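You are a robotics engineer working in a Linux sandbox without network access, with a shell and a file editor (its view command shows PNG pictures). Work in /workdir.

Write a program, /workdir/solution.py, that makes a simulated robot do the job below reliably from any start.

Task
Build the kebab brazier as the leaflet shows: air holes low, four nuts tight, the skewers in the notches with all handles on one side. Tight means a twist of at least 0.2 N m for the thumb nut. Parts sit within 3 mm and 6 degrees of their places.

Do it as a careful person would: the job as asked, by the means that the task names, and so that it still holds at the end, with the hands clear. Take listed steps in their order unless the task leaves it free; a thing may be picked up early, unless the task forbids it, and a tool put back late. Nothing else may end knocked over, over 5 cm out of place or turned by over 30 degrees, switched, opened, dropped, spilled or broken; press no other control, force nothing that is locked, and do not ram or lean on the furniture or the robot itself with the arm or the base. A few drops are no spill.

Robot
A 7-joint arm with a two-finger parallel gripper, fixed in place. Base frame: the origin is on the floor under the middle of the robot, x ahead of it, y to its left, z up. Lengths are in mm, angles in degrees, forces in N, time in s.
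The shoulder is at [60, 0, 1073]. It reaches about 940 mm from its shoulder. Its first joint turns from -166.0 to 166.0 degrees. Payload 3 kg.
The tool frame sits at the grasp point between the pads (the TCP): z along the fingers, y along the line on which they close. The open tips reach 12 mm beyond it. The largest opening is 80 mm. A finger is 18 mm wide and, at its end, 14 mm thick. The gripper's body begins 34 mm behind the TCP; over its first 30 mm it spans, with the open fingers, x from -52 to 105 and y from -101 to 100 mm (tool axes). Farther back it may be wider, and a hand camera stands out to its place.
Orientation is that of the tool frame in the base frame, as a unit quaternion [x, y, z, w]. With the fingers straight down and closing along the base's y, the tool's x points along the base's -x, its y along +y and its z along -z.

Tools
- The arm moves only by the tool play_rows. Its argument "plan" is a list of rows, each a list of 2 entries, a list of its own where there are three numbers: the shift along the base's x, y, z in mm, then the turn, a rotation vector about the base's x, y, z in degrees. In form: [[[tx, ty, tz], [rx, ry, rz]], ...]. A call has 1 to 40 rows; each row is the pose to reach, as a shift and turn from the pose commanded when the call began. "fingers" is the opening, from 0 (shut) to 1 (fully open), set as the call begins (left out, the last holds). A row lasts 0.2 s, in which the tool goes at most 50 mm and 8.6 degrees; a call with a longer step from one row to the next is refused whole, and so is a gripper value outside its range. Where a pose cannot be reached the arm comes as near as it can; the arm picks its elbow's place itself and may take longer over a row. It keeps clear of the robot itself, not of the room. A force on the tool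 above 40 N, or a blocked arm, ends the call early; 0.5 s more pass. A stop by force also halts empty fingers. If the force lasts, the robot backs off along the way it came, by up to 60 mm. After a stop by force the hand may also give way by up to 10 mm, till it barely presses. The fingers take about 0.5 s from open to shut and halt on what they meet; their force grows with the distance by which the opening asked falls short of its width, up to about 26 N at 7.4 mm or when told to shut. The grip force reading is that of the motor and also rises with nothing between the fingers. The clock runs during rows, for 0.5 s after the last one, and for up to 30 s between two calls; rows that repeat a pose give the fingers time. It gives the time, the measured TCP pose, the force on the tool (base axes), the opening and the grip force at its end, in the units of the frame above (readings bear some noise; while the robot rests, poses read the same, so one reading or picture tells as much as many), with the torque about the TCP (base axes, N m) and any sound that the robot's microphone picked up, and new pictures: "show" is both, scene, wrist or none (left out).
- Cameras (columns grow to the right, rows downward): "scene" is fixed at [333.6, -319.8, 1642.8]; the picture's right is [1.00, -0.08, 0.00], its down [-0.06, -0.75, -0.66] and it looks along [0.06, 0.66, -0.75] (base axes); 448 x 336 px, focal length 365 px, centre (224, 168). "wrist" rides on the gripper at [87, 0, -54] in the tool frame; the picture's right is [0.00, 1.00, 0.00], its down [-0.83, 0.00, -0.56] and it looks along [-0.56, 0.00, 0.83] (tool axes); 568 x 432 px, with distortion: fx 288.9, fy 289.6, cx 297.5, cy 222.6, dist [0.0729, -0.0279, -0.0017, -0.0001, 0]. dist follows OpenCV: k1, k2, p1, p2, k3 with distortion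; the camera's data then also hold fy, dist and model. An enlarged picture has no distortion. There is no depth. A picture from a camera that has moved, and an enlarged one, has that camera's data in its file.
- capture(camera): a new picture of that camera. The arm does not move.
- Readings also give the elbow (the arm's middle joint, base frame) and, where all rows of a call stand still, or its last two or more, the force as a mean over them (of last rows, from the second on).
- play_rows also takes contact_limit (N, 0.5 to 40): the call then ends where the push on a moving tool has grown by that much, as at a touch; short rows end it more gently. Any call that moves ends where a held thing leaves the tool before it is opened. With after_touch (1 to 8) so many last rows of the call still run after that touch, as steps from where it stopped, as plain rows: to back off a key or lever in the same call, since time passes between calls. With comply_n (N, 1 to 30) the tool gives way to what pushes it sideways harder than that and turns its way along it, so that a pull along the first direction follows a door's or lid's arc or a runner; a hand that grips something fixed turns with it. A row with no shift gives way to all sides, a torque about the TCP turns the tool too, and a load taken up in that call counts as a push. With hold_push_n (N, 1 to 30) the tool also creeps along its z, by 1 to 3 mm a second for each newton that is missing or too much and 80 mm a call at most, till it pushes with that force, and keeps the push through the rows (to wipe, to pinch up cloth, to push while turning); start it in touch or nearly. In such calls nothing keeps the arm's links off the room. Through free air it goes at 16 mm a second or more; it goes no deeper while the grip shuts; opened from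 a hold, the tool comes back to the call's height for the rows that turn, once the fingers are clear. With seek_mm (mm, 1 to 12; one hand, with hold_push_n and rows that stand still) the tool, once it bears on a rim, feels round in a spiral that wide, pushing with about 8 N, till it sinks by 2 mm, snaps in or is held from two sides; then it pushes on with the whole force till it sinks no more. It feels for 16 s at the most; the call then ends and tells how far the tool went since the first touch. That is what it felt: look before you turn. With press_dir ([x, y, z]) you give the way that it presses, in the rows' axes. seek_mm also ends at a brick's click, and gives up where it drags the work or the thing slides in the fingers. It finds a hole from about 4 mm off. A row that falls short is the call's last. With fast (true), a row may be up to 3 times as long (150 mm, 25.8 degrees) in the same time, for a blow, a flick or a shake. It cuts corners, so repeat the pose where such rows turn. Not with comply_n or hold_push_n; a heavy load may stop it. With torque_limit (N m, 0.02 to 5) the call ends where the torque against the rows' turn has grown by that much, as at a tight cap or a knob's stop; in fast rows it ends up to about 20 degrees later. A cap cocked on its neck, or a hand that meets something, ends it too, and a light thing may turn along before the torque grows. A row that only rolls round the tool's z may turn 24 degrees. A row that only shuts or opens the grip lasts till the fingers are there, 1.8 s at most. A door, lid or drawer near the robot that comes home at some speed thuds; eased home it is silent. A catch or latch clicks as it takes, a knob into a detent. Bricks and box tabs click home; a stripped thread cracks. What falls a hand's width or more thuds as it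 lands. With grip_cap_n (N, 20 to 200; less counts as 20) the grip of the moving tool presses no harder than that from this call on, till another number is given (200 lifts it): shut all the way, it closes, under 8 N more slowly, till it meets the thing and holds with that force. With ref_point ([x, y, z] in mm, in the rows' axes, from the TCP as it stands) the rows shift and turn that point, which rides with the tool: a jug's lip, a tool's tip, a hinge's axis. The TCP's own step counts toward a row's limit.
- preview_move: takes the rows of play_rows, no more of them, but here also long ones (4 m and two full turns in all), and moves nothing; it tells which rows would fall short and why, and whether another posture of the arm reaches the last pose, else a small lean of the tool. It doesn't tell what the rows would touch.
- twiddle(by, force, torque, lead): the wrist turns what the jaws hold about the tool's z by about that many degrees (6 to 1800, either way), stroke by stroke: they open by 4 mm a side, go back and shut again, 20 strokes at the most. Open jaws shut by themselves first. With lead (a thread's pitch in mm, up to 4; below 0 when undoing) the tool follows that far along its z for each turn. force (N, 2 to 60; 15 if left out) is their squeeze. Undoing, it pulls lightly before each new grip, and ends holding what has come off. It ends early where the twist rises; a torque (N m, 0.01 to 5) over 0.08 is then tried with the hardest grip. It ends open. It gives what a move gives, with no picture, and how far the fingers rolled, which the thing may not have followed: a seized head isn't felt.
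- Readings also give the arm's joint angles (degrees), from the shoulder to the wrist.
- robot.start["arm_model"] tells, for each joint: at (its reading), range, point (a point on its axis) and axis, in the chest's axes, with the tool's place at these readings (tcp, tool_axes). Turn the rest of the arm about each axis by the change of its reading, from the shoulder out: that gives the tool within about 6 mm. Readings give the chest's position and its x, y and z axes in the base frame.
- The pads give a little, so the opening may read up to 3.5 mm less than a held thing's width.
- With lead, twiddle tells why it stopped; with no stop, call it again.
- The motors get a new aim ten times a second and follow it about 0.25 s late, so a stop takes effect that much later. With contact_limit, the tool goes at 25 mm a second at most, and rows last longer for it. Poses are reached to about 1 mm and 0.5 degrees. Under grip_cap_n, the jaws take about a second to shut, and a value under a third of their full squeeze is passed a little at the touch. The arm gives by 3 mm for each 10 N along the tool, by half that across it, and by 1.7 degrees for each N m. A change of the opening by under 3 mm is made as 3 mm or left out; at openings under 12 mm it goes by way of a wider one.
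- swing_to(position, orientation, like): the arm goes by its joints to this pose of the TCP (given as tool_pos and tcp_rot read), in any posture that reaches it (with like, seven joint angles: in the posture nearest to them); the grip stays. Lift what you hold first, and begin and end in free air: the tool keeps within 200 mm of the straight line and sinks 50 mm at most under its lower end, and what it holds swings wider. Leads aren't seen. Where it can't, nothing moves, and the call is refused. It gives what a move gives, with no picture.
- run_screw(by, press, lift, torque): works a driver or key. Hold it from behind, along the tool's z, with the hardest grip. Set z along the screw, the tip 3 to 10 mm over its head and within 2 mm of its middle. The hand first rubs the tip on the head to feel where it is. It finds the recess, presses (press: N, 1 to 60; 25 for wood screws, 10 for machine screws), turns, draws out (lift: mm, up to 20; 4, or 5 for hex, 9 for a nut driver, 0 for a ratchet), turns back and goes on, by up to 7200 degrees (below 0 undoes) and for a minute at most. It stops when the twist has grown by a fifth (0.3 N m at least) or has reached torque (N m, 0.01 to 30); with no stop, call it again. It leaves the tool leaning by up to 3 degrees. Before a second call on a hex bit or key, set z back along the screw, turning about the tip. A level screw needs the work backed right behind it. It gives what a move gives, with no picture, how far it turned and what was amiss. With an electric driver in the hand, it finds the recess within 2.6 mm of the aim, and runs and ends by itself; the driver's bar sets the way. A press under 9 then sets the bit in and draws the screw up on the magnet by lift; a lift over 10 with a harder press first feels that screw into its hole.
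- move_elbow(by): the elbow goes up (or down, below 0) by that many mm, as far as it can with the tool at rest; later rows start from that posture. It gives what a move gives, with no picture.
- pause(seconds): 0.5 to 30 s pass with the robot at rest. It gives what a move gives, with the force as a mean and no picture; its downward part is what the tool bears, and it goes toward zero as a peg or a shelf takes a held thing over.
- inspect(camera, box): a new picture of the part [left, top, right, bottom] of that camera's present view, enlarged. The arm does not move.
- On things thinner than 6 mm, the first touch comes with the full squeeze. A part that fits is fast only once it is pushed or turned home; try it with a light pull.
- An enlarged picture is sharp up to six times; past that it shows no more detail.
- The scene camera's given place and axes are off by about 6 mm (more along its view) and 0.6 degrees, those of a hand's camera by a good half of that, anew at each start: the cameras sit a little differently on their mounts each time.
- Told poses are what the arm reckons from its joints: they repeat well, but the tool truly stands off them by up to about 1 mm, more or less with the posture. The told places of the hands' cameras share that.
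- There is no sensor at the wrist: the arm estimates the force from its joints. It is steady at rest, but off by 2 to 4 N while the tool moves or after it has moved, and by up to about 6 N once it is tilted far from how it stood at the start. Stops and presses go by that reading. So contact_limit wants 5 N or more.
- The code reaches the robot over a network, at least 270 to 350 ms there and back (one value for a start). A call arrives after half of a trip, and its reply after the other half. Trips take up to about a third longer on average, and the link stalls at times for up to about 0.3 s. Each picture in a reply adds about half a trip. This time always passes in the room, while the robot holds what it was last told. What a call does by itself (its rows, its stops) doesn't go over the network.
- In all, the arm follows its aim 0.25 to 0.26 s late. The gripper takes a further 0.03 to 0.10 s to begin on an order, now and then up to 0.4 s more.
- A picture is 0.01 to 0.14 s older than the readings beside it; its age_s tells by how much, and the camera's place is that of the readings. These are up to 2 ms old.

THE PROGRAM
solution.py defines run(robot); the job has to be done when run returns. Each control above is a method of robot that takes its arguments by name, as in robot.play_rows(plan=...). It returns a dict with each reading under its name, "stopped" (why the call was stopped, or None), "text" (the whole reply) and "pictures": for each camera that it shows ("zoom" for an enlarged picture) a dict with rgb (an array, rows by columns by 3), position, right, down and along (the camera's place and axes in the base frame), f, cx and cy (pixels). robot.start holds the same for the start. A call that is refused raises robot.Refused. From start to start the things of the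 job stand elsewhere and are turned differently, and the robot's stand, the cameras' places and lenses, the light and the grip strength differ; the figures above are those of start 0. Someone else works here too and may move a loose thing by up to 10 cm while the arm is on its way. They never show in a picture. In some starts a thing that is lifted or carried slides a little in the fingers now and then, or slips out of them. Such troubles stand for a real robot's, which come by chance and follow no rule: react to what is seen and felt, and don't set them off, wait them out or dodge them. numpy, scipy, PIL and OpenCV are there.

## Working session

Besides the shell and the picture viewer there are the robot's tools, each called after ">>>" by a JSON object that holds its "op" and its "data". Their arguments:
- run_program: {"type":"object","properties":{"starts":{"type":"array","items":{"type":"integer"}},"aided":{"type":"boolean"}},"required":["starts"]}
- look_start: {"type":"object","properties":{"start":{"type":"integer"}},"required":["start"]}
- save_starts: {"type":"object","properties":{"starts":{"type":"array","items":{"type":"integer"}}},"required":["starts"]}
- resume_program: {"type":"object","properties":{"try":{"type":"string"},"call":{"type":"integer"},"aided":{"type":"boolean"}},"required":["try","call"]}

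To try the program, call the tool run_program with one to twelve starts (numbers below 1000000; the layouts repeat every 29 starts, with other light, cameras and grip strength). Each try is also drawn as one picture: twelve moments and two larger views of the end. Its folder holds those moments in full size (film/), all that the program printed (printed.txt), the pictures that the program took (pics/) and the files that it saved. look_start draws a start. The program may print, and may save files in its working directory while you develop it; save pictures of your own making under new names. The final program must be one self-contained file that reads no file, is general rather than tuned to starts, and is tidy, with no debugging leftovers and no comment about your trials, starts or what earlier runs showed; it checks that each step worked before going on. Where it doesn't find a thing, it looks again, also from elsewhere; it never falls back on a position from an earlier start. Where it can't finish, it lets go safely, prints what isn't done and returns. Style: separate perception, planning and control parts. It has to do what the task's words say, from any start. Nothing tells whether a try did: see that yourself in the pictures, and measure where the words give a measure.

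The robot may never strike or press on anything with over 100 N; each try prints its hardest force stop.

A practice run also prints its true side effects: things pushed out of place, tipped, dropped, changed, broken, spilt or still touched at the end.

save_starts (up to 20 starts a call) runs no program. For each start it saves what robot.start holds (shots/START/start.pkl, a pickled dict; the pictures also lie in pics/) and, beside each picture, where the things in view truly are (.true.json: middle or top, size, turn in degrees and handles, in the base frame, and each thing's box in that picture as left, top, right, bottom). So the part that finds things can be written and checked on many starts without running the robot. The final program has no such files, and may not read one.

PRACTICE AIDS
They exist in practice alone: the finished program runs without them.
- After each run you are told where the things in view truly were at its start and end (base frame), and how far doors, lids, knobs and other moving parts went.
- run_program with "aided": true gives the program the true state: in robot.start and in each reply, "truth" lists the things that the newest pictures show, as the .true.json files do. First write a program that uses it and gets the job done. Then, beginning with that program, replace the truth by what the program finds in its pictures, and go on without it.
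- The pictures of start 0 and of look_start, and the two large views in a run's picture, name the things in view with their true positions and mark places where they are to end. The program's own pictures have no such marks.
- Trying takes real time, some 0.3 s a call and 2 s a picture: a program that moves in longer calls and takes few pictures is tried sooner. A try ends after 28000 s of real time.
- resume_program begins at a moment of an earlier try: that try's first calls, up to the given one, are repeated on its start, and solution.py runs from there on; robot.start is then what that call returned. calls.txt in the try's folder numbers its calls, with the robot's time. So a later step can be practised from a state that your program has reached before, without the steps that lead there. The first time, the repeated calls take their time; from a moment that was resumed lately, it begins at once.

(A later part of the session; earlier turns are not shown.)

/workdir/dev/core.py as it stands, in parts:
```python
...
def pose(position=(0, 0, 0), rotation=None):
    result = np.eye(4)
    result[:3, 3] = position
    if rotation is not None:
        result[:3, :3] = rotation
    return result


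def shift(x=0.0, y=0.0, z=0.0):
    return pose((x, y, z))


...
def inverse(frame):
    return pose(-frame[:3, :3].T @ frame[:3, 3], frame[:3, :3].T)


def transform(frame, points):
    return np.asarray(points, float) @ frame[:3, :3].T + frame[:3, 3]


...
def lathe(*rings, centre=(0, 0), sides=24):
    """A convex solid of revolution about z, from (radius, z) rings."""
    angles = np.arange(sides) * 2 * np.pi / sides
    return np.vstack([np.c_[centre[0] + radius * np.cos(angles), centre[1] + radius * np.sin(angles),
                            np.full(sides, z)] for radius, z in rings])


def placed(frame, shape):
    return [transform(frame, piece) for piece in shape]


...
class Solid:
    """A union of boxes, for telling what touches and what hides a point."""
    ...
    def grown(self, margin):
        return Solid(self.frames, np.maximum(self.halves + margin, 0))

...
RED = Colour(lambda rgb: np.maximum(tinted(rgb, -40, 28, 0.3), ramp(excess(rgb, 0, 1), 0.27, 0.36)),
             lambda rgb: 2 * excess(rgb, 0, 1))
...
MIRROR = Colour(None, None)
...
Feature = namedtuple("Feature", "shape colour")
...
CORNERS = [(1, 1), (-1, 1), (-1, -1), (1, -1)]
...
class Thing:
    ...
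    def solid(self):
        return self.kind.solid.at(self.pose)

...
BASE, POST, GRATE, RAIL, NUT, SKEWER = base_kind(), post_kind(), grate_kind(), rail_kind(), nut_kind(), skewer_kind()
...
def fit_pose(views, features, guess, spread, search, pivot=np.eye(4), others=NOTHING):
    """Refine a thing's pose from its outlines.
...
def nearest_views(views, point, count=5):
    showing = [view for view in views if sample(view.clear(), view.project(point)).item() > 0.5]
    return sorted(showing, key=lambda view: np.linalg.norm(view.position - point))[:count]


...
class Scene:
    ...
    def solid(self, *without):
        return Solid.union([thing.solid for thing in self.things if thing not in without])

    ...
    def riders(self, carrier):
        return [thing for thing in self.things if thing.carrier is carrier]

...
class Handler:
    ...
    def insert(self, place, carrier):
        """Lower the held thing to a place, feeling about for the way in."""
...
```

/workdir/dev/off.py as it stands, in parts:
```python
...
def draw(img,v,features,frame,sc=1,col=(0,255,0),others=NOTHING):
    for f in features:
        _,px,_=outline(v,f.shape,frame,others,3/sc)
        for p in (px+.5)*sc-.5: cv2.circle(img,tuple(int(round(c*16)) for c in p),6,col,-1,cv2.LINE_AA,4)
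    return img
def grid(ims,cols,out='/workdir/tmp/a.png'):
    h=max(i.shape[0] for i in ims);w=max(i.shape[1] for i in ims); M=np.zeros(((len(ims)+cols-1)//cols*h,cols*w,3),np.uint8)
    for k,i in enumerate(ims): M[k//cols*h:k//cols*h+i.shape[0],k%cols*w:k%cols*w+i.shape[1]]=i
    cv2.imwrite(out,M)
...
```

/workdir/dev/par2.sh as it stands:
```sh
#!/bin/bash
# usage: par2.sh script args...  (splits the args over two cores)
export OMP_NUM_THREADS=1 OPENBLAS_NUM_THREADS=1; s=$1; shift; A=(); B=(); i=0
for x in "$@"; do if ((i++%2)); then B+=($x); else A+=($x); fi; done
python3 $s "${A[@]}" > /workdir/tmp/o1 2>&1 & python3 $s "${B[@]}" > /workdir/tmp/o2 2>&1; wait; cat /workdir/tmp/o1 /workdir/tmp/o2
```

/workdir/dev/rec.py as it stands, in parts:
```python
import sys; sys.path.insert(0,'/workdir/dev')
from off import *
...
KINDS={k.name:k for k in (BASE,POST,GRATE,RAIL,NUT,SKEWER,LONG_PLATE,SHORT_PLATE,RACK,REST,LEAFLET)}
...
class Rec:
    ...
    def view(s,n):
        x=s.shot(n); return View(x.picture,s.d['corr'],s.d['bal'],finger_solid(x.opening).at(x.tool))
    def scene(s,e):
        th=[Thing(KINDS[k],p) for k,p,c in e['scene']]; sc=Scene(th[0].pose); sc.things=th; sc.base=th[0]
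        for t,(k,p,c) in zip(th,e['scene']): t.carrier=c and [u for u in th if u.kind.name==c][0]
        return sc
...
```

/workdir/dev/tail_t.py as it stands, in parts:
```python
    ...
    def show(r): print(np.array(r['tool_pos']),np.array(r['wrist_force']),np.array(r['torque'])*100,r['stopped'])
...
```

```bash
cd /workdir && cat > tmp/e4.py <<'EOF'
import sys; sys.path.insert(0,'/workdir/dev')
from rec import *
ims=[]
for a in sys.argv[1:]:
    run,ns=a.split(':'); R=Rec(run)
    for n in map(int,ns.split(',')):
        e=[e for e in R.events if e['n']==n and e['what']=='base'][0]; v=R.view(n); k=KINDS[e['kind']]; s=1.6; im=show(v,s); sc=R.scene(e); oth=sc.solid(sc.base)+Solid(*e['held'])
        draw(im,v,k.features,e['guess'],s,(0,255,0),oth); draw(im,v,k.features,e['fit'][0],s,(0,0,255),oth); cv2.putText(im,run[-2:]+' %d'%n,(5,20),0,.7,(0,255,255),2); ims.append(im)
grid(ims,2)
EOF
python3 tmp/e4.py 040_start73:73,95 040_start62:90 040_start89:391
```

```text
(no output)
```

View /workdir/tmp/a.png

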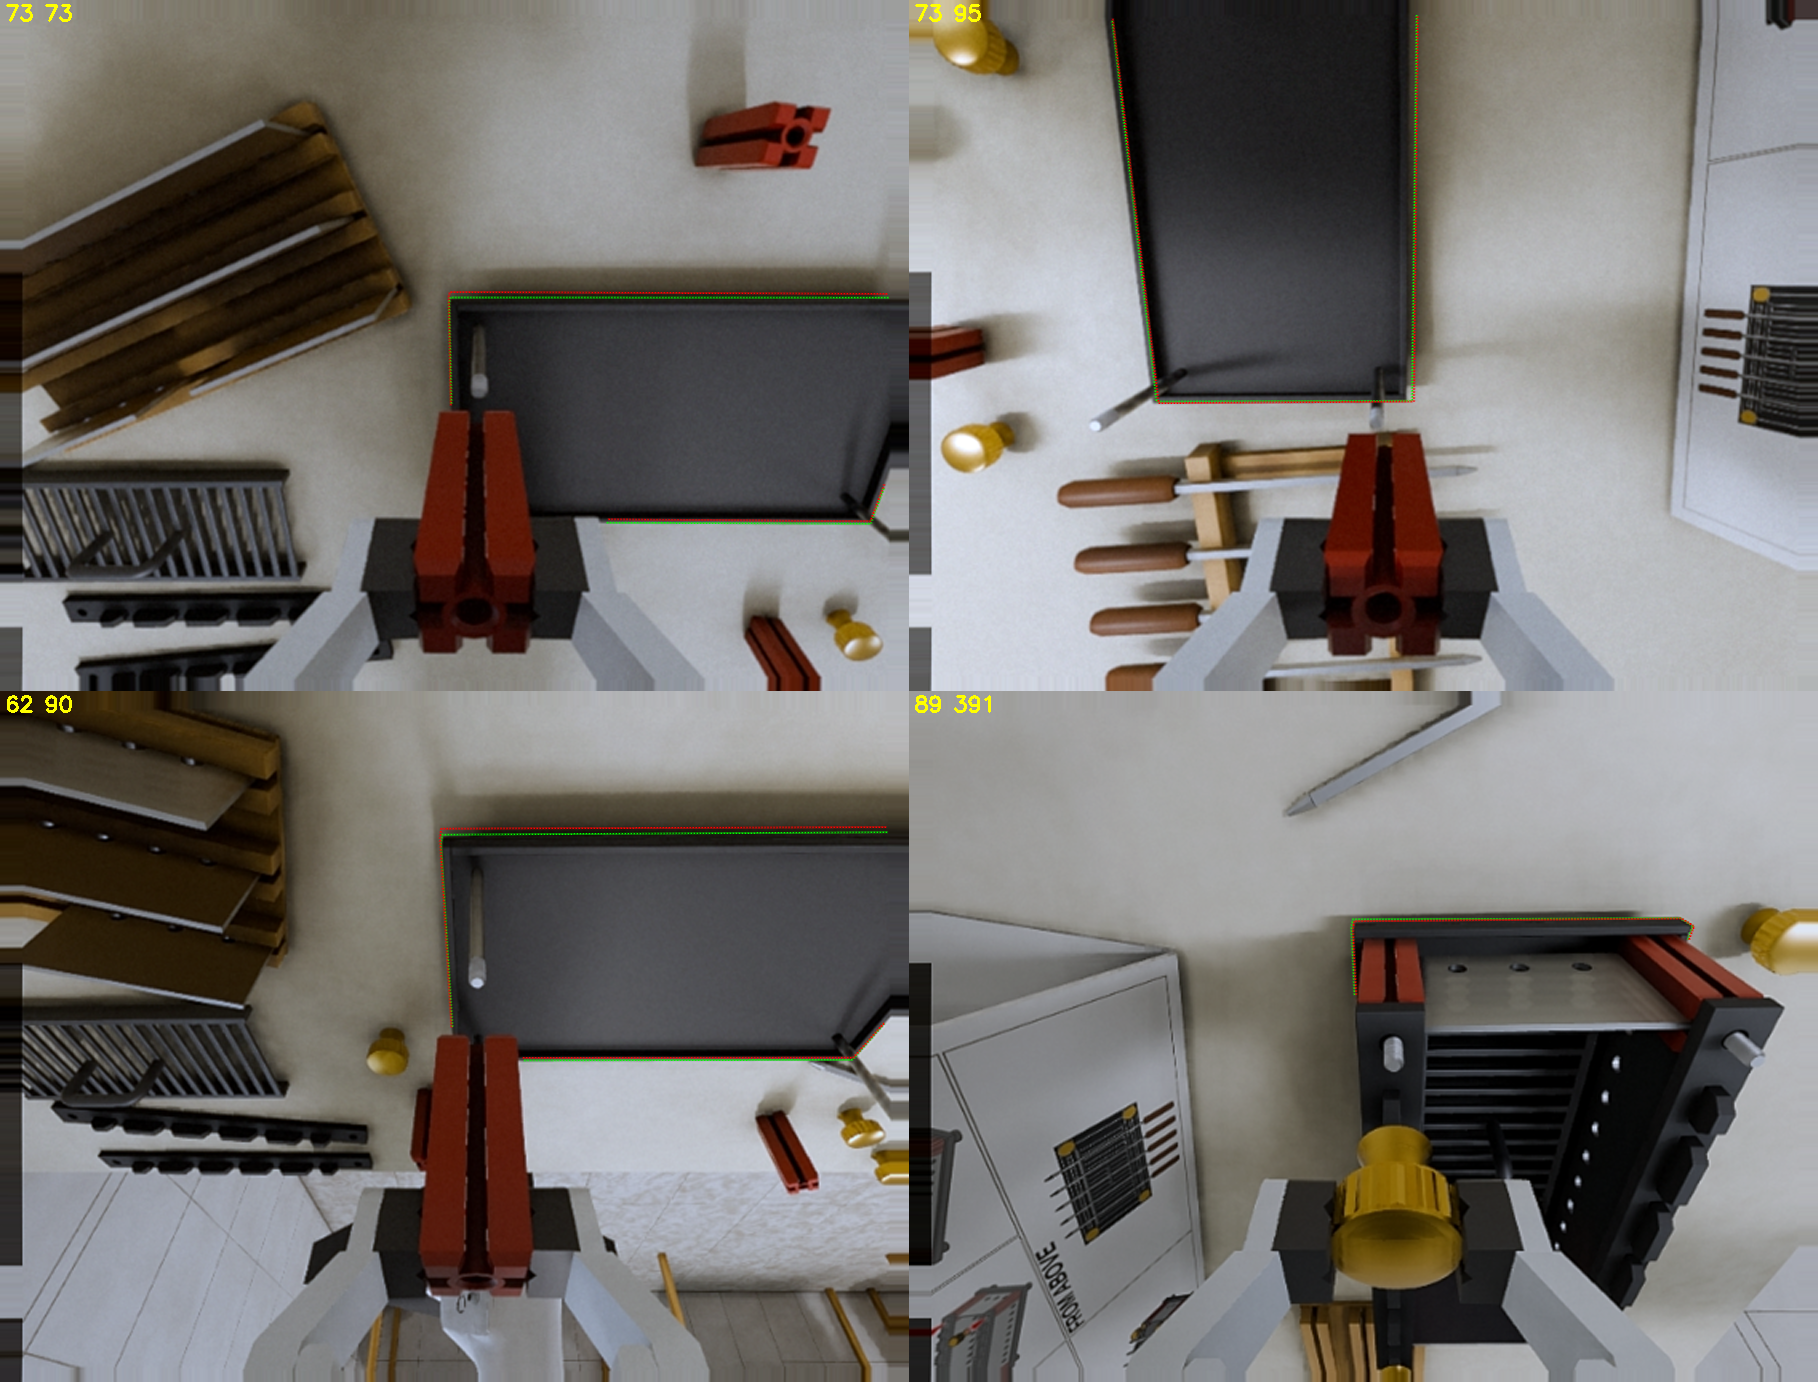

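```bash
cd /workdir && cat > tmp/e3.py <<'EOF'
import sys,re,glob,os; sys.path.insert(0,'/workdir/dev')
from rec import *
rods=[lathe((3,24),(3,96.5),(1.95,100),centre=(115*x,55*y),sides=12) for x,y in CORNERS]
tips=[lathe((1.95,100),centre=(115*x,55*y),sides=12) for x,y in CORNERS]
tray=BASE.features
def trk(sc,v,held,F,steps,search,bonus=1.1):
    oth=sc.solid(sc.base)+held
    fits=[fit_pose([v],F,sc.base.pose@shift(*s),np.array([1,1,0,0,0,0.3])*search/3*1.0,search,others=oth) for s in steps]
    return max(fits,key=lambda f:f.count*(bonus if f is fits[0] else 1))
S1=[(0,0)]; S5=S1+[(3,0),(-3,0),(0,3),(0,-3)]; S9=S5+[(3,3),(-3,3),(3,-3),(-3,-3)]
R1=[Feature(rods,MIRROR)]; T1=[Feature(tips,MIRROR)]
for run in sys.argv[1:]:
    if not os.path.exists(f'/workdir/runs/{run}/rec.pkl'): continue
    R=Rec(run); rv={r['shots'][-1] for r in R.d.get('reviews',[])}
    for e in R.events:
        if e['what']=='base' and e['kind']=='base' and e['n'] not in rv and len(e['held'][0]):
            T=np.array([t['centre'] for t in R.shots[e['n']]['truth'] or [] if t['name']=='corner post' and abs(t['centre'][2]-789)<1.5])
            if not len(T): continue
            sc=R.scene(e); v=R.view(e['n']); held=Solid(*e['held'])
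            def err(p):
                l=transform(inverse(p),T)[:,:2]; return (np.sign(l)*(115,55)-l).mean(0)
            fs=[trk(sc,v,held,tray,S1,3),trk(sc,v,held,tray+R1,S1,3),trk(sc,v,held,tray+R1,S9,2),trk(sc,v,held,tray+R1+R1+T1+T1,S9,2),trk(sc,v,held,R1+T1,S9,2)]
            f=lambda x:' '.join('%5.1f'%y for y in x)
            print(run[:3],run[9:],e['n'],len([x for x in sc.things if x.carrier is sc.base]),'| guess',f(err(sc.base.pose)),*['| %3d %3d %s'%(x.count,x.tried,f(err(x.pose))) for x in fs],flush=True)
EOF
time bash dev/par2.sh tmp/e3.py $(ls runs | grep "^03[9]\|^040") > tmp/e3.txt; wc -l tmp/e3.txt; awk '{g=sqrt($7*$7+$8*$8); if (g>2.2) print}' tmp/e3.txt | head -50; awk '{for(k=0;k<5;k++){c=$(10+5*k);t=$(11+5*k);x=$(12+5*k);y=$(13+5*k); if(c>=40&&c>=0.6*t){n[k]++; e=sqrt(x*x+y*y); s[k]+=e; if(e>2)b[k]++}}} END{for(k=0;k<5;k++) print n[k],s[k]/n[k],b[k]}' tmp/e3.txt
```

```text
373 tmp/e3.txt
039 62 270 2 | guess  -0.3   2.4 |  66  93  -0.8   3.5 |  69 150  -0.8   3.5 | 132 148  -0.8  -0.3 | 170 222  -1.0  -0.3 |  38  64  -0.2  -0.6
040 62 111 2 | guess  -0.4   2.3 | 151 152  -0.0   0.6 | 187 191  -0.1   0.6 | 187 191  -0.1   0.6 | 226 240  -0.1   0.6 |  38  44  -0.5  -0.1
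040 76 115 1 | guess  -0.6   2.7 |  72 153   0.2   1.8 |  96 257   0.2   1.6 | 217 257  -0.4   0.0 | 304 386  -0.3   0.0 |  83 116  -0.4  -0.1
040 76 136 2 | guess  -0.5   2.9 |  90 132   0.6   4.5 |  93 167   0.6   4.5 | 160 168   0.5   0.3 | 196 225   0.4   0.3 |  34  46  -0.2  -0.0
040 76 158 3 | guess   0.6   4.1 |  60  81   0.4   3.1 |  60  85   0.4   3.1 |  60  85   0.4   3.2 |  60  89   0.4   3.2 |   0   5   0.6   4.1
040 76 179 4 | guess   0.6   4.1 |  77 152  -0.7   3.4 |  93 197  -0.6   3.3 | 185 193  -0.4  -0.4 | 225 272  -0.5  -0.5 |  32  59  -0.3   0.4
040 89 114 3 | guess   0.7   3.2 | 117 117   0.4   0.7 | 139 140   0.4   0.7 | 138 139   0.5   0.9 | 168 172   0.6   0.9 |  24  28   1.1   2.7
040 89 370 12 | guess   1.5   1.7 |   0   0   1.5   1.7 |   5  11   1.5   1.6 |  11  56   1.6  -1.4 |  26  79   1.5  -1.4 |  13  17   1.5  -1.4
040 89 391 13 | guess   1.9   2.0 |  44  67   1.4   0.9 |  64  92   1.5   0.9 |  65  92   1.5   1.1 |  92 141   1.6   1.3 |  25  37   1.8   1.6
040 89 430 14 | guess   1.7   1.9 |  41  65   1.0   0.8 |  50  77   1.0   0.6 |  70 100   4.1  -1.5 |  83 100   4.0   1.1 |  14  16   2.4   1.3
040 89 450 15 | guess   1.7   1.9 |  88  97   0.5   0.7 |  88  97   0.5   0.7 |  88  97   0.9   0.7 |  88  97   0.9   0.7 |   0   0   1.7   1.9
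040 89 469 16 | guess   1.7   1.9 |  61  64   0.7   0.6 |  61  64   0.7   0.6 |  57  64   1.0   0.8 |  57  64   1.0   0.8 |   0   0   1.7   1.9
040 89 488 17 | guess   1.7   1.9 |  46  51   1.0   0.5 |  46  51   1.0   0.5 |  42  49  -1.1   0.3 |  42  54   5.0   0.4 |   0   0   1.7   1.9
040 89 507 18 | guess   1.7   1.9 |  35  39   0.8   0.6 |  35  39   0.8   0.6 |  36  42   1.2   0.2 |  36  42   1.2   0.2 |   0   0   1.7   1.9
040 89 528 19 | guess   1.7   1.9 |   0   0   1.7   1.9 |   0   0   1.7   1.9 |   0   0   1.7   1.9 |   0   0   1.7   1.9 |   0   0   1.7   1.9
039 73 96 2 | guess  -0.9   2.9 | 130 160  -0.3   3.1 | 138 214  -0.4   3.2 | 178 215  -0.4  -0.1 | 230 284  -0.4  -0.1 |  51  63  -0.7  -0.0
039 73 117 3 | guess  -0.7   3.0 |  93 134   0.2   4.4 |  96 172   0.2   4.5 | 161 172   0.1   0.2 | 201 230   0.0   0.2 |  35  48  -0.4  -0.1
039 73 150 4 | guess  -0.8   2.9 |  70 153  -0.7   3.6 |  88 195  -0.6   3.6 | 184 198  -0.5  -0.2 | 231 284  -0.5  -0.2 |  45  66  -0.5  -0.3
039 73 172 5 | guess  -0.8   2.9 |  50  73  -1.3   0.9 |  80 105  -1.3   1.3 |  68  99  -0.7   0.2 |  92 165  -1.1   1.7 |  25  45  -1.0   6.0
039 75 73 1 | guess  -1.9   3.0 | 104 159  -0.7   3.4 | 124 218  -0.4   2.6 | 133 216  -0.5   3.2 | 184 284  -0.4   1.5 |  48  63  -0.4   1.1
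039 75 94 2 | guess  -2.0   1.8 | 122 122  -0.3  -0.1 | 145 146  -0.2  -0.1 | 144 145  -0.3  -0.1 | 172 180  -0.2  -0.1 |  25  29  -0.1  -0.9
040 73 95 2 | guess  -1.6   3.5 | 125 161  -0.9   3.8 | 138 215  -1.1   4.2 | 175 216  -0.9   0.2 | 227 285  -0.9   0.1 |  52  62  -1.3   0.7
040 73 116 3 | guess  -1.2   3.2 |  96 135  -0.1   4.0 | 101 173  -0.1   4.0 | 162 174  -0.2  -0.1 | 198 232  -0.1  -0.1 |  35  48  -0.8  -0.0
040 88 72 1 | guess  -2.2   0.7 | 179 192  -2.7   0.3 | 212 236  -2.5   0.3 | 213 236  -2.5   0.3 | 263 304  -2.3   0.3 |  43  56  -2.2   0.8
194 0.94523 15
196 0.835089 11
230 1.12924 41
227 1.02578 32
33 0.780362 1
real	1m32.619s
user	2m28.547s
sys	0m0.661s
```

```bash
cd /workdir && awk '{k=3;c=$(10+5*k);t=$(11+5*k);x=$(12+5*k);y=$(13+5*k); e=sqrt(x*x+y*y); k=1; c1=$(10+5*k);t1=$(11+5*k);x=$(12+5*k);y=$(13+5*k); e1=sqrt(x*x+y*y); if((c>=40&&c>=0.6*t&&e>2)||(c1>=40&&c1>=0.6*t1&&e1>2)) print}' tmp/e3.txt | head -50
```

```text
039 70 172 5 | guess   0.3  -0.3 |  55  82  -0.1  -0.3 |  66  95  -0.2  -0.3 |  79  89   0.0  -4.8 |  84 108   0.0  -4.8 |  11  15   0.3  -0.2
039 70 374 14 | guess   0.3  -0.3 |  27  65   0.3  -0.4 |  36  76   0.3  -0.6 |  65  78   3.0  -0.3 |  74 101   3.0  -0.3 |  15  17   0.8  -0.5
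039 72 317 12 | guess   0.5   0.5 |  23  63  -0.3   0.0 |  34  75  -0.2  -0.1 |  62  78   2.9   0.1 |  74 105   2.7  -0.8 |  15  17   0.4  -0.0
039 74 392 11 | guess   0.9  -0.2 |   0   0   0.9  -0.2 |  14  21   0.2  -0.1 |  62  70   1.5   2.6 |  76 110   4.2   2.6 |  22  32   0.7   0.1
039 76 144 3 | guess  -0.1  -0.1 |  22  81   0.3  -0.8 |  27  86   0.3  -0.8 |  66  89   0.2   3.2 |  72  97   0.2   3.2 |   4   7   0.0   2.9
040 62 362 11 | guess  -0.0   1.6 |  29  65   0.0  -0.3 |  14  81  -0.1   0.9 |  74  98   3.3  -0.7 |  90 144   3.3  -0.6 |  23  34   0.3  -1.2
040 62 383 12 | guess  -0.0   1.6 |  24  59   0.1   0.1 |  13  73   0.2   1.2 |  60  73   3.4  -0.7 |  68  94   3.3  -0.6 |  10  16   0.4  -1.0
040 76 158 3 | guess   0.6   4.1 |  60  81   0.4   3.1 |  60  85   0.4   3.1 |  60  85   0.4   3.2 |  60  89   0.4   3.2 |   0   5   0.6   4.1
040 76 295 5 | guess  -0.2   0.5 |  57  80  -0.7   0.1 |  71  94  -1.2   0.3 |  66  93  -0.7   0.1 |  85 132  -2.0   0.1 |  18  28  -3.3  -2.1
040 76 523 14 | guess  -0.0   0.7 |  32  65  -0.3  -0.3 |  42  75  -0.3  -0.4 |  67  80   2.9  -0.9 |  76 104   2.9  -0.9 |  12  15   0.2  -0.1
040 89 391 13 | guess   1.9   2.0 |  44  67   1.4   0.9 |  64  92   1.5   0.9 |  65  92   1.5   1.1 |  92 141   1.6   1.3 |  25  37   1.8   1.6
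040 89 430 14 | guess   1.7   1.9 |  41  65   1.0   0.8 |  50  77   1.0   0.6 |  70 100   4.1  -1.5 |  83 100   4.0   1.1 |  14  16   2.4   1.3
040 89 488 17 | guess   1.7   1.9 |  46  51   1.0   0.5 |  46  51   1.0   0.5 |  42  49  -1.1   0.3 |  42  54   5.0   0.4 |   0   0   1.7   1.9
039 64 198 7 | guess   0.3  -0.0 | 121 121   0.1   0.0 | 115 117   0.2   0.0 | 115 117   0.2   0.0 | 142 151   0.1   4.2 |  10  16   0.6   0.1
039 71 92 2 | guess  -0.5  -0.8 |  96 144  -0.9  -2.1 | 148 205  -0.8  -2.2 | 147 205  -0.8  -2.0 | 220 286  -0.6  -2.0 |  58  70  -0.3  -1.0
039 71 485 14 | guess   0.6  -0.7 |  30  64   0.1  -0.5 |  41  75   0.1  -0.4 |  64  78   3.1  -0.5 |  69  99   3.1  -0.4 |  14  17   0.5  -0.4
039 73 72 1 | guess  -1.1   0.8 |  88 136  -1.2   3.4 | 118 177  -1.7   3.7 | 122 175  -0.9   3.5 | 146 236  -4.8   3.7 |  41  47  -0.8   0.4
039 73 96 2 | guess  -0.9   2.9 | 130 160  -0.3   3.1 | 138 214  -0.4   3.2 | 178 215  -0.4  -0.1 | 230 284  -0.4  -0.1 |  51  63  -0.7  -0.0
039 75 201 7 | guess  -0.1  -0.1 |  97 116  -1.1   1.2 | 102 125  -1.0   1.2 | 115 123  -1.0  -2.0 | 124 147  -1.2  -2.0 |  11  15  -0.4  -0.2
039 75 399 14 | guess   0.0  -0.2 |  27  65  -0.4  -0.1 |  36  76  -0.4  -0.2 |  67  79   2.7   0.1 |  79 101   2.7   0.2 |  15  17   0.5  -0.0
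039 77 218 5 | guess  -0.5  -0.2 |  20  20  -1.4  -0.2 |  32  33  -1.3  -0.5 |  35  38  -2.7  -1.9 |  56  72  -2.6  -0.8 |  20  28  -3.0  -0.7
040 67 321 12 | guess   0.3   0.4 |  26  63   0.3   0.2 |  37  76   0.3   0.0 |  65  79   3.6   0.2 |  71 100   3.6   0.2 |  12  16   0.6   0.0
040 73 73 1 | guess  -1.1   0.7 | 101 133  -1.7   3.7 | 120 173  -2.1   3.8 | 108 172  -1.8   3.2 | 148 221  -1.8   4.0 |  40  45  -1.2   0.6
040 73 95 2 | guess  -1.6   3.5 | 125 161  -0.9   3.8 | 138 215  -1.1   4.2 | 175 216  -0.9   0.2 | 227 285  -0.9   0.1 |  52  62  -1.3   0.7
040 73 186 5 | guess  -0.9   0.6 |  56  80  -1.7   0.5 |  78 114  -1.1   0.2 |  75 114  -1.2   0.4 | 115 165  -3.8   0.5 |  26  44  -0.8   0.0
040 73 440 13 | guess  -0.8   0.4 |  39  67  -1.1   0.3 |  48  78  -1.0   0.2 |  68  80   2.3   0.3 |  74 103   2.3   0.3 |  15  17  -0.3   0.1
040 77 342 12 | guess  -0.3  -0.3 |  24  66  -0.4  -0.5 |  33  78  -0.3  -0.6 |  67  78   2.4  -0.5 |  78 100   2.3  -0.4 |  14  18   0.1  -0.5
040 77 509 16 | guess   0.1  -0.6 |  55  93  -0.4   1.2 |  54  95  -0.3   1.2 |  82  84   0.1  -3.4 |  82  84   0.1  -3.4 |   0   0   0.1  -0.6
040 88 72 1 | guess  -2.2   0.7 | 179 192  -2.7   0.3 | 212 236  -2.5   0.3 | 213 236  -2.5   0.3 | 263 304  -2.3   0.3 |  43  56  -2.2   0.8
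040 88 92 2 | guess  -1.9   0.3 |  89  91  -2.6  -0.6 | 125 144  -2.5  -0.7 | 125 144  -2.6  -0.6 | 163 216  -2.5  -0.6 |  38  63  -2.0  -0.2
040 88 132 4 | guess  -1.6   0.3 |  89  89  -1.8  -0.8 | 104 114  -2.0  -0.8 | 131 160   0.4  -0.8 | 146 194  -2.1  -0.7 |  37  62  -2.1  -0.4
040 88 279 5 | guess  -1.6   0.3 |  60  80  -1.9  -0.3 |  89 113  -2.1  -0.4 |  88 113  -2.1  -0.4 | 126 168  -2.1  -0.5 |  33  44  -2.1  -0.4
040 88 323 7 | guess  -1.4   0.1 | 107 107  -2.1   0.1 | 115 115  -2.0   0.1 | 115 115  -1.9   0.1 | 127 135  -1.9   0.1 |  11  14  -1.6   0.1
040 88 462 13 | guess  -1.6   0.3 |  61  62  -1.9  -0.3 |  71  74  -1.9  -0.5 |  71  74  -1.9  -0.4 |  94 100  -1.8  -1.0 |  14  17  -1.2  -0.3
040 90 357 14 | guess   0.5   0.2 |  26  67  -0.0  -0.1 |  36  78   0.0  -0.2 |  70  80   2.9   0.0 |  86 103   2.9   0.1 |  15  17   0.7  -0.2
```

```bash
cd /workdir && cat > tmp/e3.py <<'EOF'
import sys,re,glob,os; sys.path.insert(0,'/workdir/dev')
from rec import *
rods=[lathe((3,24),(3,96.5),(1.95,100),centre=(115*x,55*y),sides=12) for x,y in CORNERS]
tips=[lathe((1.95,100),centre=(115*x,55*y),sides=12) for x,y in CORNERS]
tray=BASE.features
def trk(sc,vs,held,F,steps,search,bonus=1.15):
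    oth=sc.solid(sc.base).grown(-0.7)+held
    fits=[fit_pose(vs,F,sc.base.pose@shift(*s),np.array([1,1,0,0,0,0.3])*search/3*1.0,search,others=oth) for s in steps]
    return max(fits,key=lambda f:f.count*bonus+5 if f is fits[0] else f.count)
S1=[(0,0)]; S5=S1+[(3,0),(-3,0),(0,3),(0,-3)]; S9=S5+[(3,3),(-3,3),(3,-3),(-3,-3)]
R1=[Feature(rods,MIRROR)]; T1=[Feature(tips,MIRROR)]
for run in sys.argv[1:]:
    if not os.path.exists(f'/workdir/runs/{run}/rec.pkl'): continue
    R=Rec(run); N=list(R.shots); done=set()
    for e in R.events:
        if e['what']=='base' and e['kind']=='base' and e['n'] not in done:
            done.add(e['n']); multi=not len(e['held'][0]); ns=N[N.index(e['n'])-3:N.index(e['n'])+1] if multi else [e['n']]
            T=np.array(list({tuple(t['centre']) for n in ns for t in R.shots[n]['truth'] or [] if t['name']=='corner post' and abs(t['centre'][2]-789)<1.5}))
            if not len(T): continue
            sc=R.scene(e); vs=[R.view(n) for n in ns]; held=Solid(*e['held'])
            if multi: vs=nearest_views(vs,sc.base.centre)
            if not vs: continue
            P1=[Feature(placed(inverse(sc.base.pose)@p.pose,POST.features[0].shape),RED) for p in sc.riders(sc.base) if p.kind is POST]
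            def err(p):
                l=transform(inverse(p),T)[:,:2]; return (np.sign(l)*(115,55)-l).mean(0)
            fs=[trk(sc,vs,held,tray,S1,3),trk(sc,vs,held,tray+R1+T1+P1,S1,3),trk(sc,vs,held,tray+R1+T1+P1,S5,3),trk(sc,vs,held,R1+T1+P1,S1,3),trk(sc,vs,held,R1+T1+P1,S5,3)]
            f=lambda x:' '.join('%5.1f'%y for y in x)
            print(run[:3],run[9:],e['n'],len([x for x in sc.things if x.carrier is sc.base]),'|','M' if multi else 'S',f(err(sc.base.pose)),*['| %3d %3d %s'%(x.count,x.tried,f(err(x.pose))) for x in fs],flush=True)
EOF
time bash dev/par2.sh tmp/e3.py $(ls runs | grep "^03[9]\|^040") > tmp/e3.txt; wc -l tmp/e3.txt; for m in S M; do awk -v m=$m '$6==m{N++; for(k=0;k<5;k++){c=$(10+5*k);t=$(11+5*k);x=$(12+5*k);y=$(13+5*k); if(c>=25&&c>=0.5*t){n[k]++; e=sqrt(x*x+y*y); s[k]+=e; if(e>2)b[k]++}}} END{print m,N; for(k=0;k<5;k++) print n[k],s[k]/n[k],b[k]}' tmp/e3.txt; done;  awk '{k=4;c=$(10+5*k);t=$(11+5*k);x=$(12+5*k);y=$(13+5*k); e=sqrt(x*x+y*y); g=sqrt($7*$7+$8*$8); if((c>=25&&c>=0.5*t&&e>1.8)||g>2.2) print}' tmp/e3.txt | head -50
```

```text
436 tmp/e3.txt
S 373
247 0.909039 18
268 0.849725 16
281 1.02385 37
115 0.845531 10
174 1.15537 29
M 63
62 1.13925 2
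60 0.499326 
61 0.53584 
33 0.470103 
43 1.10709 4
039 62 270 2 | S  -0.3   2.4 |  66  95  -0.8   3.5 |  69 159  -0.9   3.5 | 154 186  -1.0  -0.1 |  24  78  -0.8   2.2 |  66  90  -0.5  -0.5
039 70 130 3 | S   0.3  -0.3 |  74  80  -0.3  -0.2 | 123 152  -0.3  -0.3 | 123 152  -0.3  -0.3 |  50  71  -0.2  -0.7 |  66 121   1.4   2.6
039 70 150 4 | S   0.3  -0.3 |  79  79  -0.4  -0.7 | 137 146  -0.1  -0.7 | 137 146  -0.1  -0.7 |  26  30   0.2  -0.5 |  51  57   1.7  -0.6
039 70 172 5 | S   0.3  -0.3 |  56  83  -0.1  -0.3 |  67  98  -0.2  -0.3 |  67  98  -0.2  -0.3 |  11  15   0.3  -0.2 |  41  56   2.1   0.2
039 72 113 3 | S  -0.4   0.6 |  82 131  -1.2  -0.0 | 110 176  -1.1  -0.0 | 134 194  -1.0   3.3 |  31  46  -0.5   0.6 |  41  81   0.1   3.7
039 72 199 7 | S   0.2   0.5 |  34  45  -0.7   0.2 |  72 105  -0.6  -0.2 |  72 105  -0.6  -0.2 |  25  31  -0.3  -0.1 |  38  75  -1.2   3.6
039 74 115 2 | S  -0.2  -0.3 | 149 150   0.6  -0.1 | 203 211   0.6  -0.1 | 203 211   0.6  -0.1 |  41  46   0.6  -0.3 |  74  94  -3.4  -0.8
039 74 204 3 | S   1.2  -0.4 | 110 110   0.9  -0.5 | 155 168   0.9  -0.6 | 155 168   0.9  -0.6 |  48  60   1.0  -0.8 |  65 113   2.5  -2.1
039 74 412 12 | S   0.9  -0.2 |  53  65   0.8  -0.1 |  75 100   0.8   0.2 |  75 100   0.8   0.2 |  21  34   0.7   0.3 |  65 112   1.5   1.2
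039 76 144 3 | S  -0.1  -0.1 |  22  81   0.3  -0.8 |  35  93   0.3  -0.8 |  78 116   0.1   3.3 |   0   5  -0.1  -0.1 |  27  54  -2.3   0.7
040 62 111 2 | S  -0.4   2.3 | 153 154  -0.0   0.6 | 209 218  -0.2   0.6 | 209 218  -0.2   0.6 |  33  68  -0.8   3.0 |  57  64  -0.7   0.1
040 62 173 5 | S  -0.0   1.9 |  61  91  -0.2   1.5 | 117 196  -0.6   1.5 | 117 196  -0.6   1.5 |  44  76  -0.2   0.2 |  58 115  -0.1   3.3
040 71 160 4 | S   0.5  -0.8 | 142 153   0.4  -0.7 | 170 197   0.1  -0.6 | 170 197   0.1  -0.6 |  31  44   0.1  -0.2 |  52  90   2.6  -1.3
040 71 1139 5 | M  -0.1  -0.1 | 175 181   0.0  -0.2 | 214 234  -0.0  -0.2 | 275 345   0.1  -0.3 |  82 116  -0.1  -1.1 | 104 157  -0.5  -2.2
040 71 1164 5 | M   0.0  -0.2 | 173 182  -0.0  -0.3 | 211 236  -0.1  -0.3 | 250 294   0.0  -0.4 |  80 115  -0.2  -1.2 | 106 176  -0.7  -1.8
040 71 1189 5 | M  -0.0  -0.3 | 173 182   0.2  -0.3 | 206 233   0.2  -0.3 | 244 287   0.3  -0.4 |  37  53   0.0  -0.4 |  99 182  -1.3  -1.8
040 76 115 1 | S  -0.6   2.7 |  72 153   0.2   1.8 | 119 283   0.4   1.2 | 234 284  -0.4   0.2 |  38 128   0.3   1.4 |  97 130  -0.4   0.3
040 76 136 2 | S  -0.5   2.9 |  89 133   0.6   4.5 |  94 178   0.6   4.5 | 183 199   0.5   0.3 |  38  65   0.2   1.5 |  51  65  -0.1  -0.0
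040 76 158 3 | S   0.6   4.1 |  60  81   0.4   3.1 |  60  91   0.3   3.1 |  60  91   0.3   3.1 |   0   5   0.6   4.1 |  22  29  -0.7   0.7
040 76 179 4 | S   0.6   4.1 |  77 153  -0.8   3.4 | 115 279  -0.7   3.3 | 253 298  -0.6  -0.4 |  15  79   0.9   4.4 | 104 143  -0.6  -0.2
040 76 248 4 | M   0.4   4.3 | 264 600  -0.2   3.7 | 393 1007  -0.1   3.2 | 828 1099  -0.2   0.5 | 106 343   0.6   2.9 | 370 499  -0.0   0.5
040 76 601 18 | S  -0.0   0.7 |  61  65  -0.2   0.1 |  88 100   0.1   0.1 |  88 100   0.1   0.1 |   0   2  -0.0   0.7 |  26  46  -0.9  -1.7
040 76 652 14 | M  -0.2 -18.4 |  96 190  -0.2 -19.3 | 100 271  -0.2 -19.3 | 100 271  -0.2 -19.3 |  12  58  -0.1 -18.9 |  22 126   0.2 -15.8
040 76 664 14 | M  -0.2   2.9 | 151 206   0.0  -0.1 | 218 359   0.0  -0.2 | 218 359   0.0  -0.2 |  34 136  -1.2   2.5 |  65 151  -0.5  -0.4
040 87 112 3 | S   0.1  -0.3 | 141 141   0.2  -0.2 | 166 169   0.4  -0.2 | 166 169   0.4  -0.2 |  25  28   0.5  -0.3 |  59  87  -1.7  -0.9
040 87 132 4 | S   0.1  -0.3 | 146 146   0.2  -0.4 | 175 180   0.4  -0.3 | 175 180   0.4  -0.3 |  32  42   0.6  -0.3 |  51  58   2.4  -0.7
040 87 198 7 | S  -0.3  -0.3 |  49  49  -0.6  -0.3 |  60  66  -0.5  -0.6 |  75 113  -0.7   3.0 |  13  17  -0.1  -0.5 |  39  77  -1.0   3.1
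040 87 252 9 | M  -0.3  -0.3 |  42  48  -0.1  -0.6 |  67  83  -0.1  -0.6 |  94 112  -0.6  -0.8 |  25  35  -0.4  -0.8 |  51  65  -1.7  -1.6
040 89 72 1 | S   0.1   1.0 | 192 198  -0.7   0.4 | 234 275  -0.6   0.5 | 234 275  -0.6   0.5 |  50  72  -0.6   2.0 |  50  72  -0.6   2.0
040 89 114 3 | S   0.7   3.2 | 117 117   0.4   0.7 | 148 153   0.5   0.7 | 148 153   0.5   0.7 |  27  36   0.9   1.6 |  27  36   0.9   1.6
040 89 269 9 | S   1.0   0.8 |   0   0   1.0   0.8 |  15  26   1.3   0.3 |  26  32   4.4   1.6 |  15  26   1.3   0.3 |  26  32   4.4   1.6
040 89 370 12 | S   1.5   1.7 |   0   0   1.5   1.7 |   8  17   1.4   1.6 |  24  90   1.3  -1.4 |   8  17   1.4   1.6 |  24  45   1.3  -1.4
040 89 391 13 | S   1.9   2.0 |  45  68   1.4   0.9 |  71 120   1.5   0.9 |  71 120   1.5   0.9 |  27  49   1.8   1.5 |  27  49   1.8   1.5
040 89 430 14 | S   1.7   1.9 |  44  67   1.0   0.8 |  53 105   1.9   1.3 |  89 162   4.0   0.5 |  26  41   2.5   1.0 |  26  41   2.5   1.0
040 89 450 15 | S   1.7   1.9 |  89  98   0.4   0.7 | 106 122   0.9   0.7 | 106 122   0.9   0.7 |   0   1   1.7   1.9 |  16  18   0.2   2.5
040 89 469 16 | S   1.7   1.9 |  63  67   0.6   0.6 |  81  94   0.9   0.7 | 100 118   0.9   0.7 |   0   1   1.7   1.9 |  40  53   0.9   0.8
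040 89 488 17 | S   1.7   1.9 |  48  53   0.9   0.5 |  67  75   1.1   0.6 |  87 103   0.9   0.6 |   0   0   1.7   1.9 |  36  51   1.0   0.5
040 89 507 18 | S   1.7   1.9 |  40  44   0.8   0.5 |  50  61   0.8   0.6 |  50  61   0.8   0.6 |   0   0   1.7   1.9 |  25  39   0.6   0.4
040 89 528 19 | S   1.7   1.9 |   0   0   1.7   1.9 |   0   0   1.7   1.9 |   0   0   1.7   1.9 |   0   0   1.7   1.9 |   0   0   1.7   1.9
040 89 547 20 | M   1.7   1.9 | 129 173   1.2   0.6 | 165 257   1.2   0.8 | 165 257   1.2   0.8 |   0   0   1.7   1.9 |  39  81   1.5   0.9
039 64 132 4 | S   0.3  -0.0 | 157 157  -0.3  -0.3 | 188 192  -0.1  -0.3 | 188 192  -0.1  -0.3 |  13  16   0.2   0.0 |  50  61   2.0  -0.6
039 68 154 5 | S   0.1  -0.3 |  62  86  -0.7  -0.4 |  75 101  -0.7  -0.4 |  95 140  -0.6   1.2 |  13  15   0.2  -0.2 |  37  50   2.1   0.1
039 68 396 16 | S   0.1   0.4 |  85  91   0.1  -0.3 | 110 119   0.0  -0.3 | 110 119   0.0  -0.3 |   3   6   0.1   0.1 |  25  32  -1.7   1.4
039 73 96 2 | S  -0.9   2.9 | 130 160  -0.3   3.1 | 140 221  -0.4   3.2 | 181 222  -0.4  -0.1 |  31  66  -2.0   3.1 |  51  63  -0.7  -0.1
039 73 117 3 | S  -0.7   3.0 |  93 135   0.2   4.5 |  99 183   0.2   4.5 | 182 203   0.0   0.1 |  30  66   0.1   2.7 |  53  68  -0.7  -0.2
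039 73 150 4 | S  -0.8   2.9 |  71 154  -0.7   3.6 |  90 234  -0.5   3.5 | 215 289  -0.6  -0.2 |  22  65  -0.7   2.8 |  87 134  -0.8  -0.9
039 73 172 5 | S  -0.8   2.9 |  50  74  -1.3   0.9 | 104 151  -1.1   1.3 | 104 151  -1.1   1.3 |  15  52  -1.0   2.5 |  54  75  -1.2  -0.3
039 75 73 1 | S  -1.9   3.0 | 104 159  -0.7   3.4 | 127 223  -0.4   2.7 | 127 223  -0.4   2.7 |  49  63  -0.3   0.7 |  49  63  -0.3   0.7
039 75 94 2 | S  -2.0   1.8 | 123 124  -0.3  -0.1 | 157 178  -0.4  -0.2 | 157 178  -0.4  -0.2 |  31  56  -1.3   1.1 |  48  57  -0.7  -1.2
039 77 218 5 | S  -0.5  -0.2 |  20  20  -1.4  -0.2 |  60  65  -1.3  -0.2 |  60  65  -1.3  -0.2 |  12  15  -0.4  -0.0 |  40  70  -1.2   1.6
real	2m31.467s
user	3m57.124s
sys	0m1.447s
```

```bash
cd /workdir && awk '/PLAN #5[0-9][0-9]|PLAN #6[0-9][0-9]/{p=1} p' runs/040_start76/out.txt | grep -v "chk\|held" | cut -c1-160 | tail -42; cat runs/040_start76/printed.txt | tail; ls runs/040_start76 | grep -v state
```

```text
1384   see #691 skewer 155/160 [-0.2 -0.1  0.  -0. ] ERR [-0.7 -0.9 -0.9] yaw 0.1 tilt 0/0
1386   see #693 skewer 156/169 [-0.  -0.1  0.   0. ] ERR [-0.6 -1.  -0.9] yaw 0.2 tilt 0/0
1392   grasped 14.8
1398   base #701 0/0 [0. 0. 0.]
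1403   lower 6 gap -0.1 F [ 2.4 -1.8  5.1] o 14.8 
1407   inspect ERR [ 26.4 -27.4  -0.9] yaw 0.1 tilt 0/0
1407   see #707 skewer 154/160 [ 1.2 -0.3  0.  -0. ] ERR [ 0.4 -0.7 -0.9] yaw 0.1 tilt 0/0
1407 PLAN #707 seat skewer [-76. -25.  89.] -> [-76. -24.  89.] w16 x-70 p0 r0>p0 r0 t0 cost 3 open 26.0 25.0
1410   see #710 skewer 152/158 [ 1.3 -0.2  0.   0.1] ERR [-0.2 -0.6 -0.9] yaw -0.0 tilt 0/0
1412   see #712 skewer 155/170 [ 0.6 -0.1  0.  -0. ] ERR [ 0.3 -0.2 -0.9] yaw -0.0 tilt 0/0
1418   grasped 14.8
1423   base #720 0/0 [0. 0. 0.]
1429   lower 6 gap 0.1 F [ 1.6 -0.8  4.7] o 14.8 
1433   inspect ERR [-27.6  25.4  -0.9] yaw 0.1 tilt 0/0
1433   see #726 skewer 152/159 [-0.1 -0.3  0.  -0. ] ERR [-0.4 -0.9 -0.9] yaw 0.1 tilt 0/0
1433 PLAN #726 seat skewer [  0. -22.  89.] -> [ -0. -24.  89.] w16 x-70 p0 r0>p0 r0 t0 cost 11 open 26.0 25.0
1436   see #729 skewer 152/159 [-1.3 -0.1  0.  -0.1] ERR [-0.9 -0.2 -0.9] yaw 0.2 tilt 0/0
1438   see #731 skewer 156/169 [ 0.5 -0.1  0.  -0. ] ERR [-0.5  0.  -0.9] yaw 0.1 tilt 0/0
1444   grasped 14.8
1449   base #739 0/0 [0. 0. 0.]
1455   lower 6 gap -0.0 F [ 0.6 -2.6  3.3] o 14.8 stopped in row 7: the force on
1459   inspect ERR [-27.7  25.8  -0.9] yaw 0.1 tilt 0/0
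1459   see #745 skewer 154/160 [ 0.3 -0.8  0.  -0.1] ERR [ 0.1 -0.6 -0.9] yaw -0.0 tilt 0/0
1459 PLAN #745 seat skewer [ 38. -28.  89.] -> [ 38. -24.  89.] w16 x-70 p0 r0>p0 r0 t0 cost 7 open 26.0 25.0
1462   see #748 skewer 148/155 [ 5.  -0.1  0.  -0. ] ERR [-0.5 -0.5 -0.9] yaw -0.5 tilt 0/0
1464   see #750 skewer 162/171 [ 0.6 -0.   0.   0. ] ERR [-0.  -0.  -0.9] yaw -0.5 tilt 0/0
1470   grasped 14.8
1475   base #758 0/0 [0. 0. 0.]
1481   lower 6 gap -0.2 F [-0.1 -1.3  4. ] o 14.8 
1485   inspect ERR [-26.8  26.   -0.9] yaw 0.1 tilt 0/0
1485   see #764 skewer 151/160 [ 0.6 -0.4  0.  -0.1] ERR [-0.1 -0.9 -0.9] yaw 0.0 tilt 0/0
1504   base #777 134/164 [-0.2 -0.9 -0.1]
1504   see #777 nut 100/138 [0.1 2.9 0.  0. ] 
1504   see #777 nut 95/133 [0.2 0.8 0.  0. ] 
1504   see #777 nut 100/145 [-0.4  1.2  0.   0. ] 
1504   see #777 nut 110/155 [-0.4  0.6  0.   0. ] 
1504   see #777 skewer 447/539 [ 1.2  0.5  0.  -0.5] ERR [-0.3 -0.3 -0.9] yaw -0.5 tilt 0/0
1504   see #777 skewer 453/560 [2.1 0.1 0.  0.2] ERR [ 0.  -0.3 -0.9] yaw 0.2 tilt 0/0
1504   see #777 skewer 405/537 [ 0.7 -0.   0.   0.1] ERR [-0.7 -0.5 -0.9] yaw 0.1 tilt 0/0
1504   see #777 skewer 462/561 [ 1.6 -0.4  0.   0.1] ERR [-0.1  0.1 -0.9] yaw 0.0 tilt 0/0
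1504   see #777 skewer 486/562 [ 1.8 -0.3  0.   0.1] ERR [-0.1 -0.5 -0.9] yaw 0.0 tilt 0/0
1504 END cpu 165
calls.txt
film
film.png
out.txt
pics
printed.txt
rec.pkl
solution.py
```

```bash
cd /workdir && awk '/PLAN.*nut/{n++} n>=4' runs/040_start76/out.txt | grep -v "held" | cut -c1-150 | awk '/PLAN.*skewer/{k++} k>=5' | head -60
```

```text
1208 PLAN #607 seat skewer [228.  16.  24.] -> [ 76. -23.  89.] w16 x-105 p45 r9>p45 r9 t0 cost 34 open 36.0 25.0
1214   see #610 skewer 120/134 [-0.2 -0.6  0.  -0.1] ERR [-0.5 -0.5 -0.4] yaw 0.0 tilt 0/0
1216   see #612 skewer 166/181 [0. 0. 0. 0.] ERR [-0.5 -0.4 -0.4] yaw 0.0 tilt 0/0
1222   grasped 14.8
1230   base #620 45/45 [ 0.1 -0.8 -0.1]
1235   lower 6 gap -1.1 F [ 0.2 -0.2  4.7] o 14.8 
1240   inspect ERR [ 26.1 -28.   -0.9] yaw 0.0 tilt 0/0
1240   see #627 skewer 156/168 [-0.1  0.8  0.  -0.4] ERR [-0.5 -0.5 -0.9] yaw -0.3 tilt 0/0
1265   base #640 144/286 [ -0.3 -19.1  -0.2]
1265   see #640 nut 43/139 [2.2 0.7 0.  0. ] 
1265   see #640 nut 24/143 [-0.6  3.6  0.   0. ] 
1265   see #640 nut 42/149 [-0.7 -3.2  0.   0. ] 
1265   see #640 nut 15/152 [0.7 2.4 0.  0. ] 
1265   see #640 skewer 378/559 [ 6.6 -0.2  0.   0.4] ERR [-9.9 -9.5 -0.9] yaw 0.2 tilt 0/0
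1265   see #640 skewer 319/534 [ 2.6 -0.3  0.   0.1] ERR [-12.1 -11.7  -0.9] yaw 0.0 tilt 0/0
1265   see #640 skewer 368/557 [ 7.3 -0.4  0.   0.3] ERR [-9.4 -8.6 -0.9] yaw 0.2 tilt 0/0
1265   see #640 skewer 379/560 [ 6.  -0.1  0.  -0.4] ERR [-10.3 -10.   -0.9] yaw -0.6 tilt 0/0
1265   see #640 skewer 348/528 [ 5.8  0.5  0.  -0.3] ERR [-10.  -10.   -0.9] yaw -0.5 tilt 0/0
1289 REVIEW #652 nut
1289   base #652 152/318 [-0.  21.3  0.2]
1289   rack #652 1888/2125 [ 0.7 -0.3 -0.2]
1289   chk nut 115/140 [ 0.3 -1.9  0.   0. ] 
1289   chk skewer 395/546 [ 5.6 -0.2  0.  -0.1] ERR [-5.8 -5.7 -0.9] yaw 0.1 tilt 0/0
1289   chk skewer 395/546 [ 6.1 -0.2  0.  -0.1] ERR [-7.7 -7.5 -0.9] yaw -0.1 tilt 0/0
1289   chk skewer 307/469 [ 4.9 -0.1  0.  -0.1] ERR [-5.9 -5.2 -0.9] yaw 0.1 tilt 0/0
1289   seek nut 110/149
1289   chk nut 42/145 [3.1 1.4 0.  0. ] 
1289   chk nut 40/110 [-0.6 -2.2  0.   0. ] 
1289   chk nut 109/148 [-0.  -0.1  0.   0. ] 
1289   FOUND nut [-115.   52.  105.] tilt 0 base 
1316 REVIEW #664 nut
1316   base #664 142/150 [ 0.2 -2.9  0.1]
1316   rack #664 2183/2388 [ 0.2 -0.3  0. ]
1316   chk skewer 424/547 [ 7.2 -0.   0.   0. ] ERR [-0.6 -0.6 -0.9] yaw 0.2 tilt 0/0
1316   chk skewer 391/545 [ 8.8 -0.1  0.   0. ] ERR [-1.3 -1.4 -0.9] yaw -0.1 tilt 0/0
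1316   chk skewer 415/532 [ 7.4 -0.   0.   0.1] ERR [-0.6  0.  -0.9] yaw 0.1 tilt 0/0
1316   chk nut 116/143 [0.2 2.1 0.  0. ] 
1316   seek nut 100/149
1316   chk nut 113/147 [ 0.5 -2.1  0.   0. ] 
1316   chk nut 46/116 [-1.1 -4.4  0.   0. ] 
1316   chk nut 114/149 [-0.  0.  0.  0.] 
1316   FOUND nut [-115.  -56.  105.] tilt 0 base 
1344 REVIEW #676 nut
1344   base #676 170/194 [-0.1 -0.4 -0. ]
1344   skewer rest #676 535/981 [-0.8  0.3  0. ]
1344   chk nut 102/144 [-0.2  1.7  0.   0. ] 
1344   chk skewer 384/516 [0.8 0.2 0.  0.1] ERR [-0.2  0.7 -0.9] yaw 0.2 tilt 0/0
1344   chk skewer 365/545 [4.2 0.3 0.  0.2] ERR [-7.5 -6.8 -0.9] yaw -0.4 tilt 0/0
1344   chk skewer 366/549 [4.8 0.4 0.  0.2] ERR [-6.9 -6.3 -0.9] yaw -0.3 tilt 0/0
1344   seek nut 106/151
1344   chk nut 119/149 [-0.6  0.7  0.   0. ] 
1344   chk nut 52/110 [-0.8 -0.9  0.   0. ] 
1344   chk nut 117/148 [-0.1 -0.1  0.   0. ] 
1344   FOUND nut [115.  54. 106.] tilt 0 base 
1370 REVIEW #688 nut
1370   base #688 155/161 [ 0.1  0.2 -0. ]
1370   skewer rest #688 527/838 [-0.2  0.3  0. ]
1370   chk skewer 414/527 [ 0.2 -0.1  0.   0. ] ERR [-0.1  0.8 -0.9] yaw 0.2 tilt 0/0
1370   chk skewer 364/539 [ 4.5 -0.3  0.  -0.1] ERR [-4.1 -3.9 -0.9] yaw -0.5 tilt 0/0
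1370   chk skewer 350/549 [-0.3 -0.2  0.  -0. ] ERR [-7.  -6.7 -0.9] yaw -0.3 tilt 0/0
```

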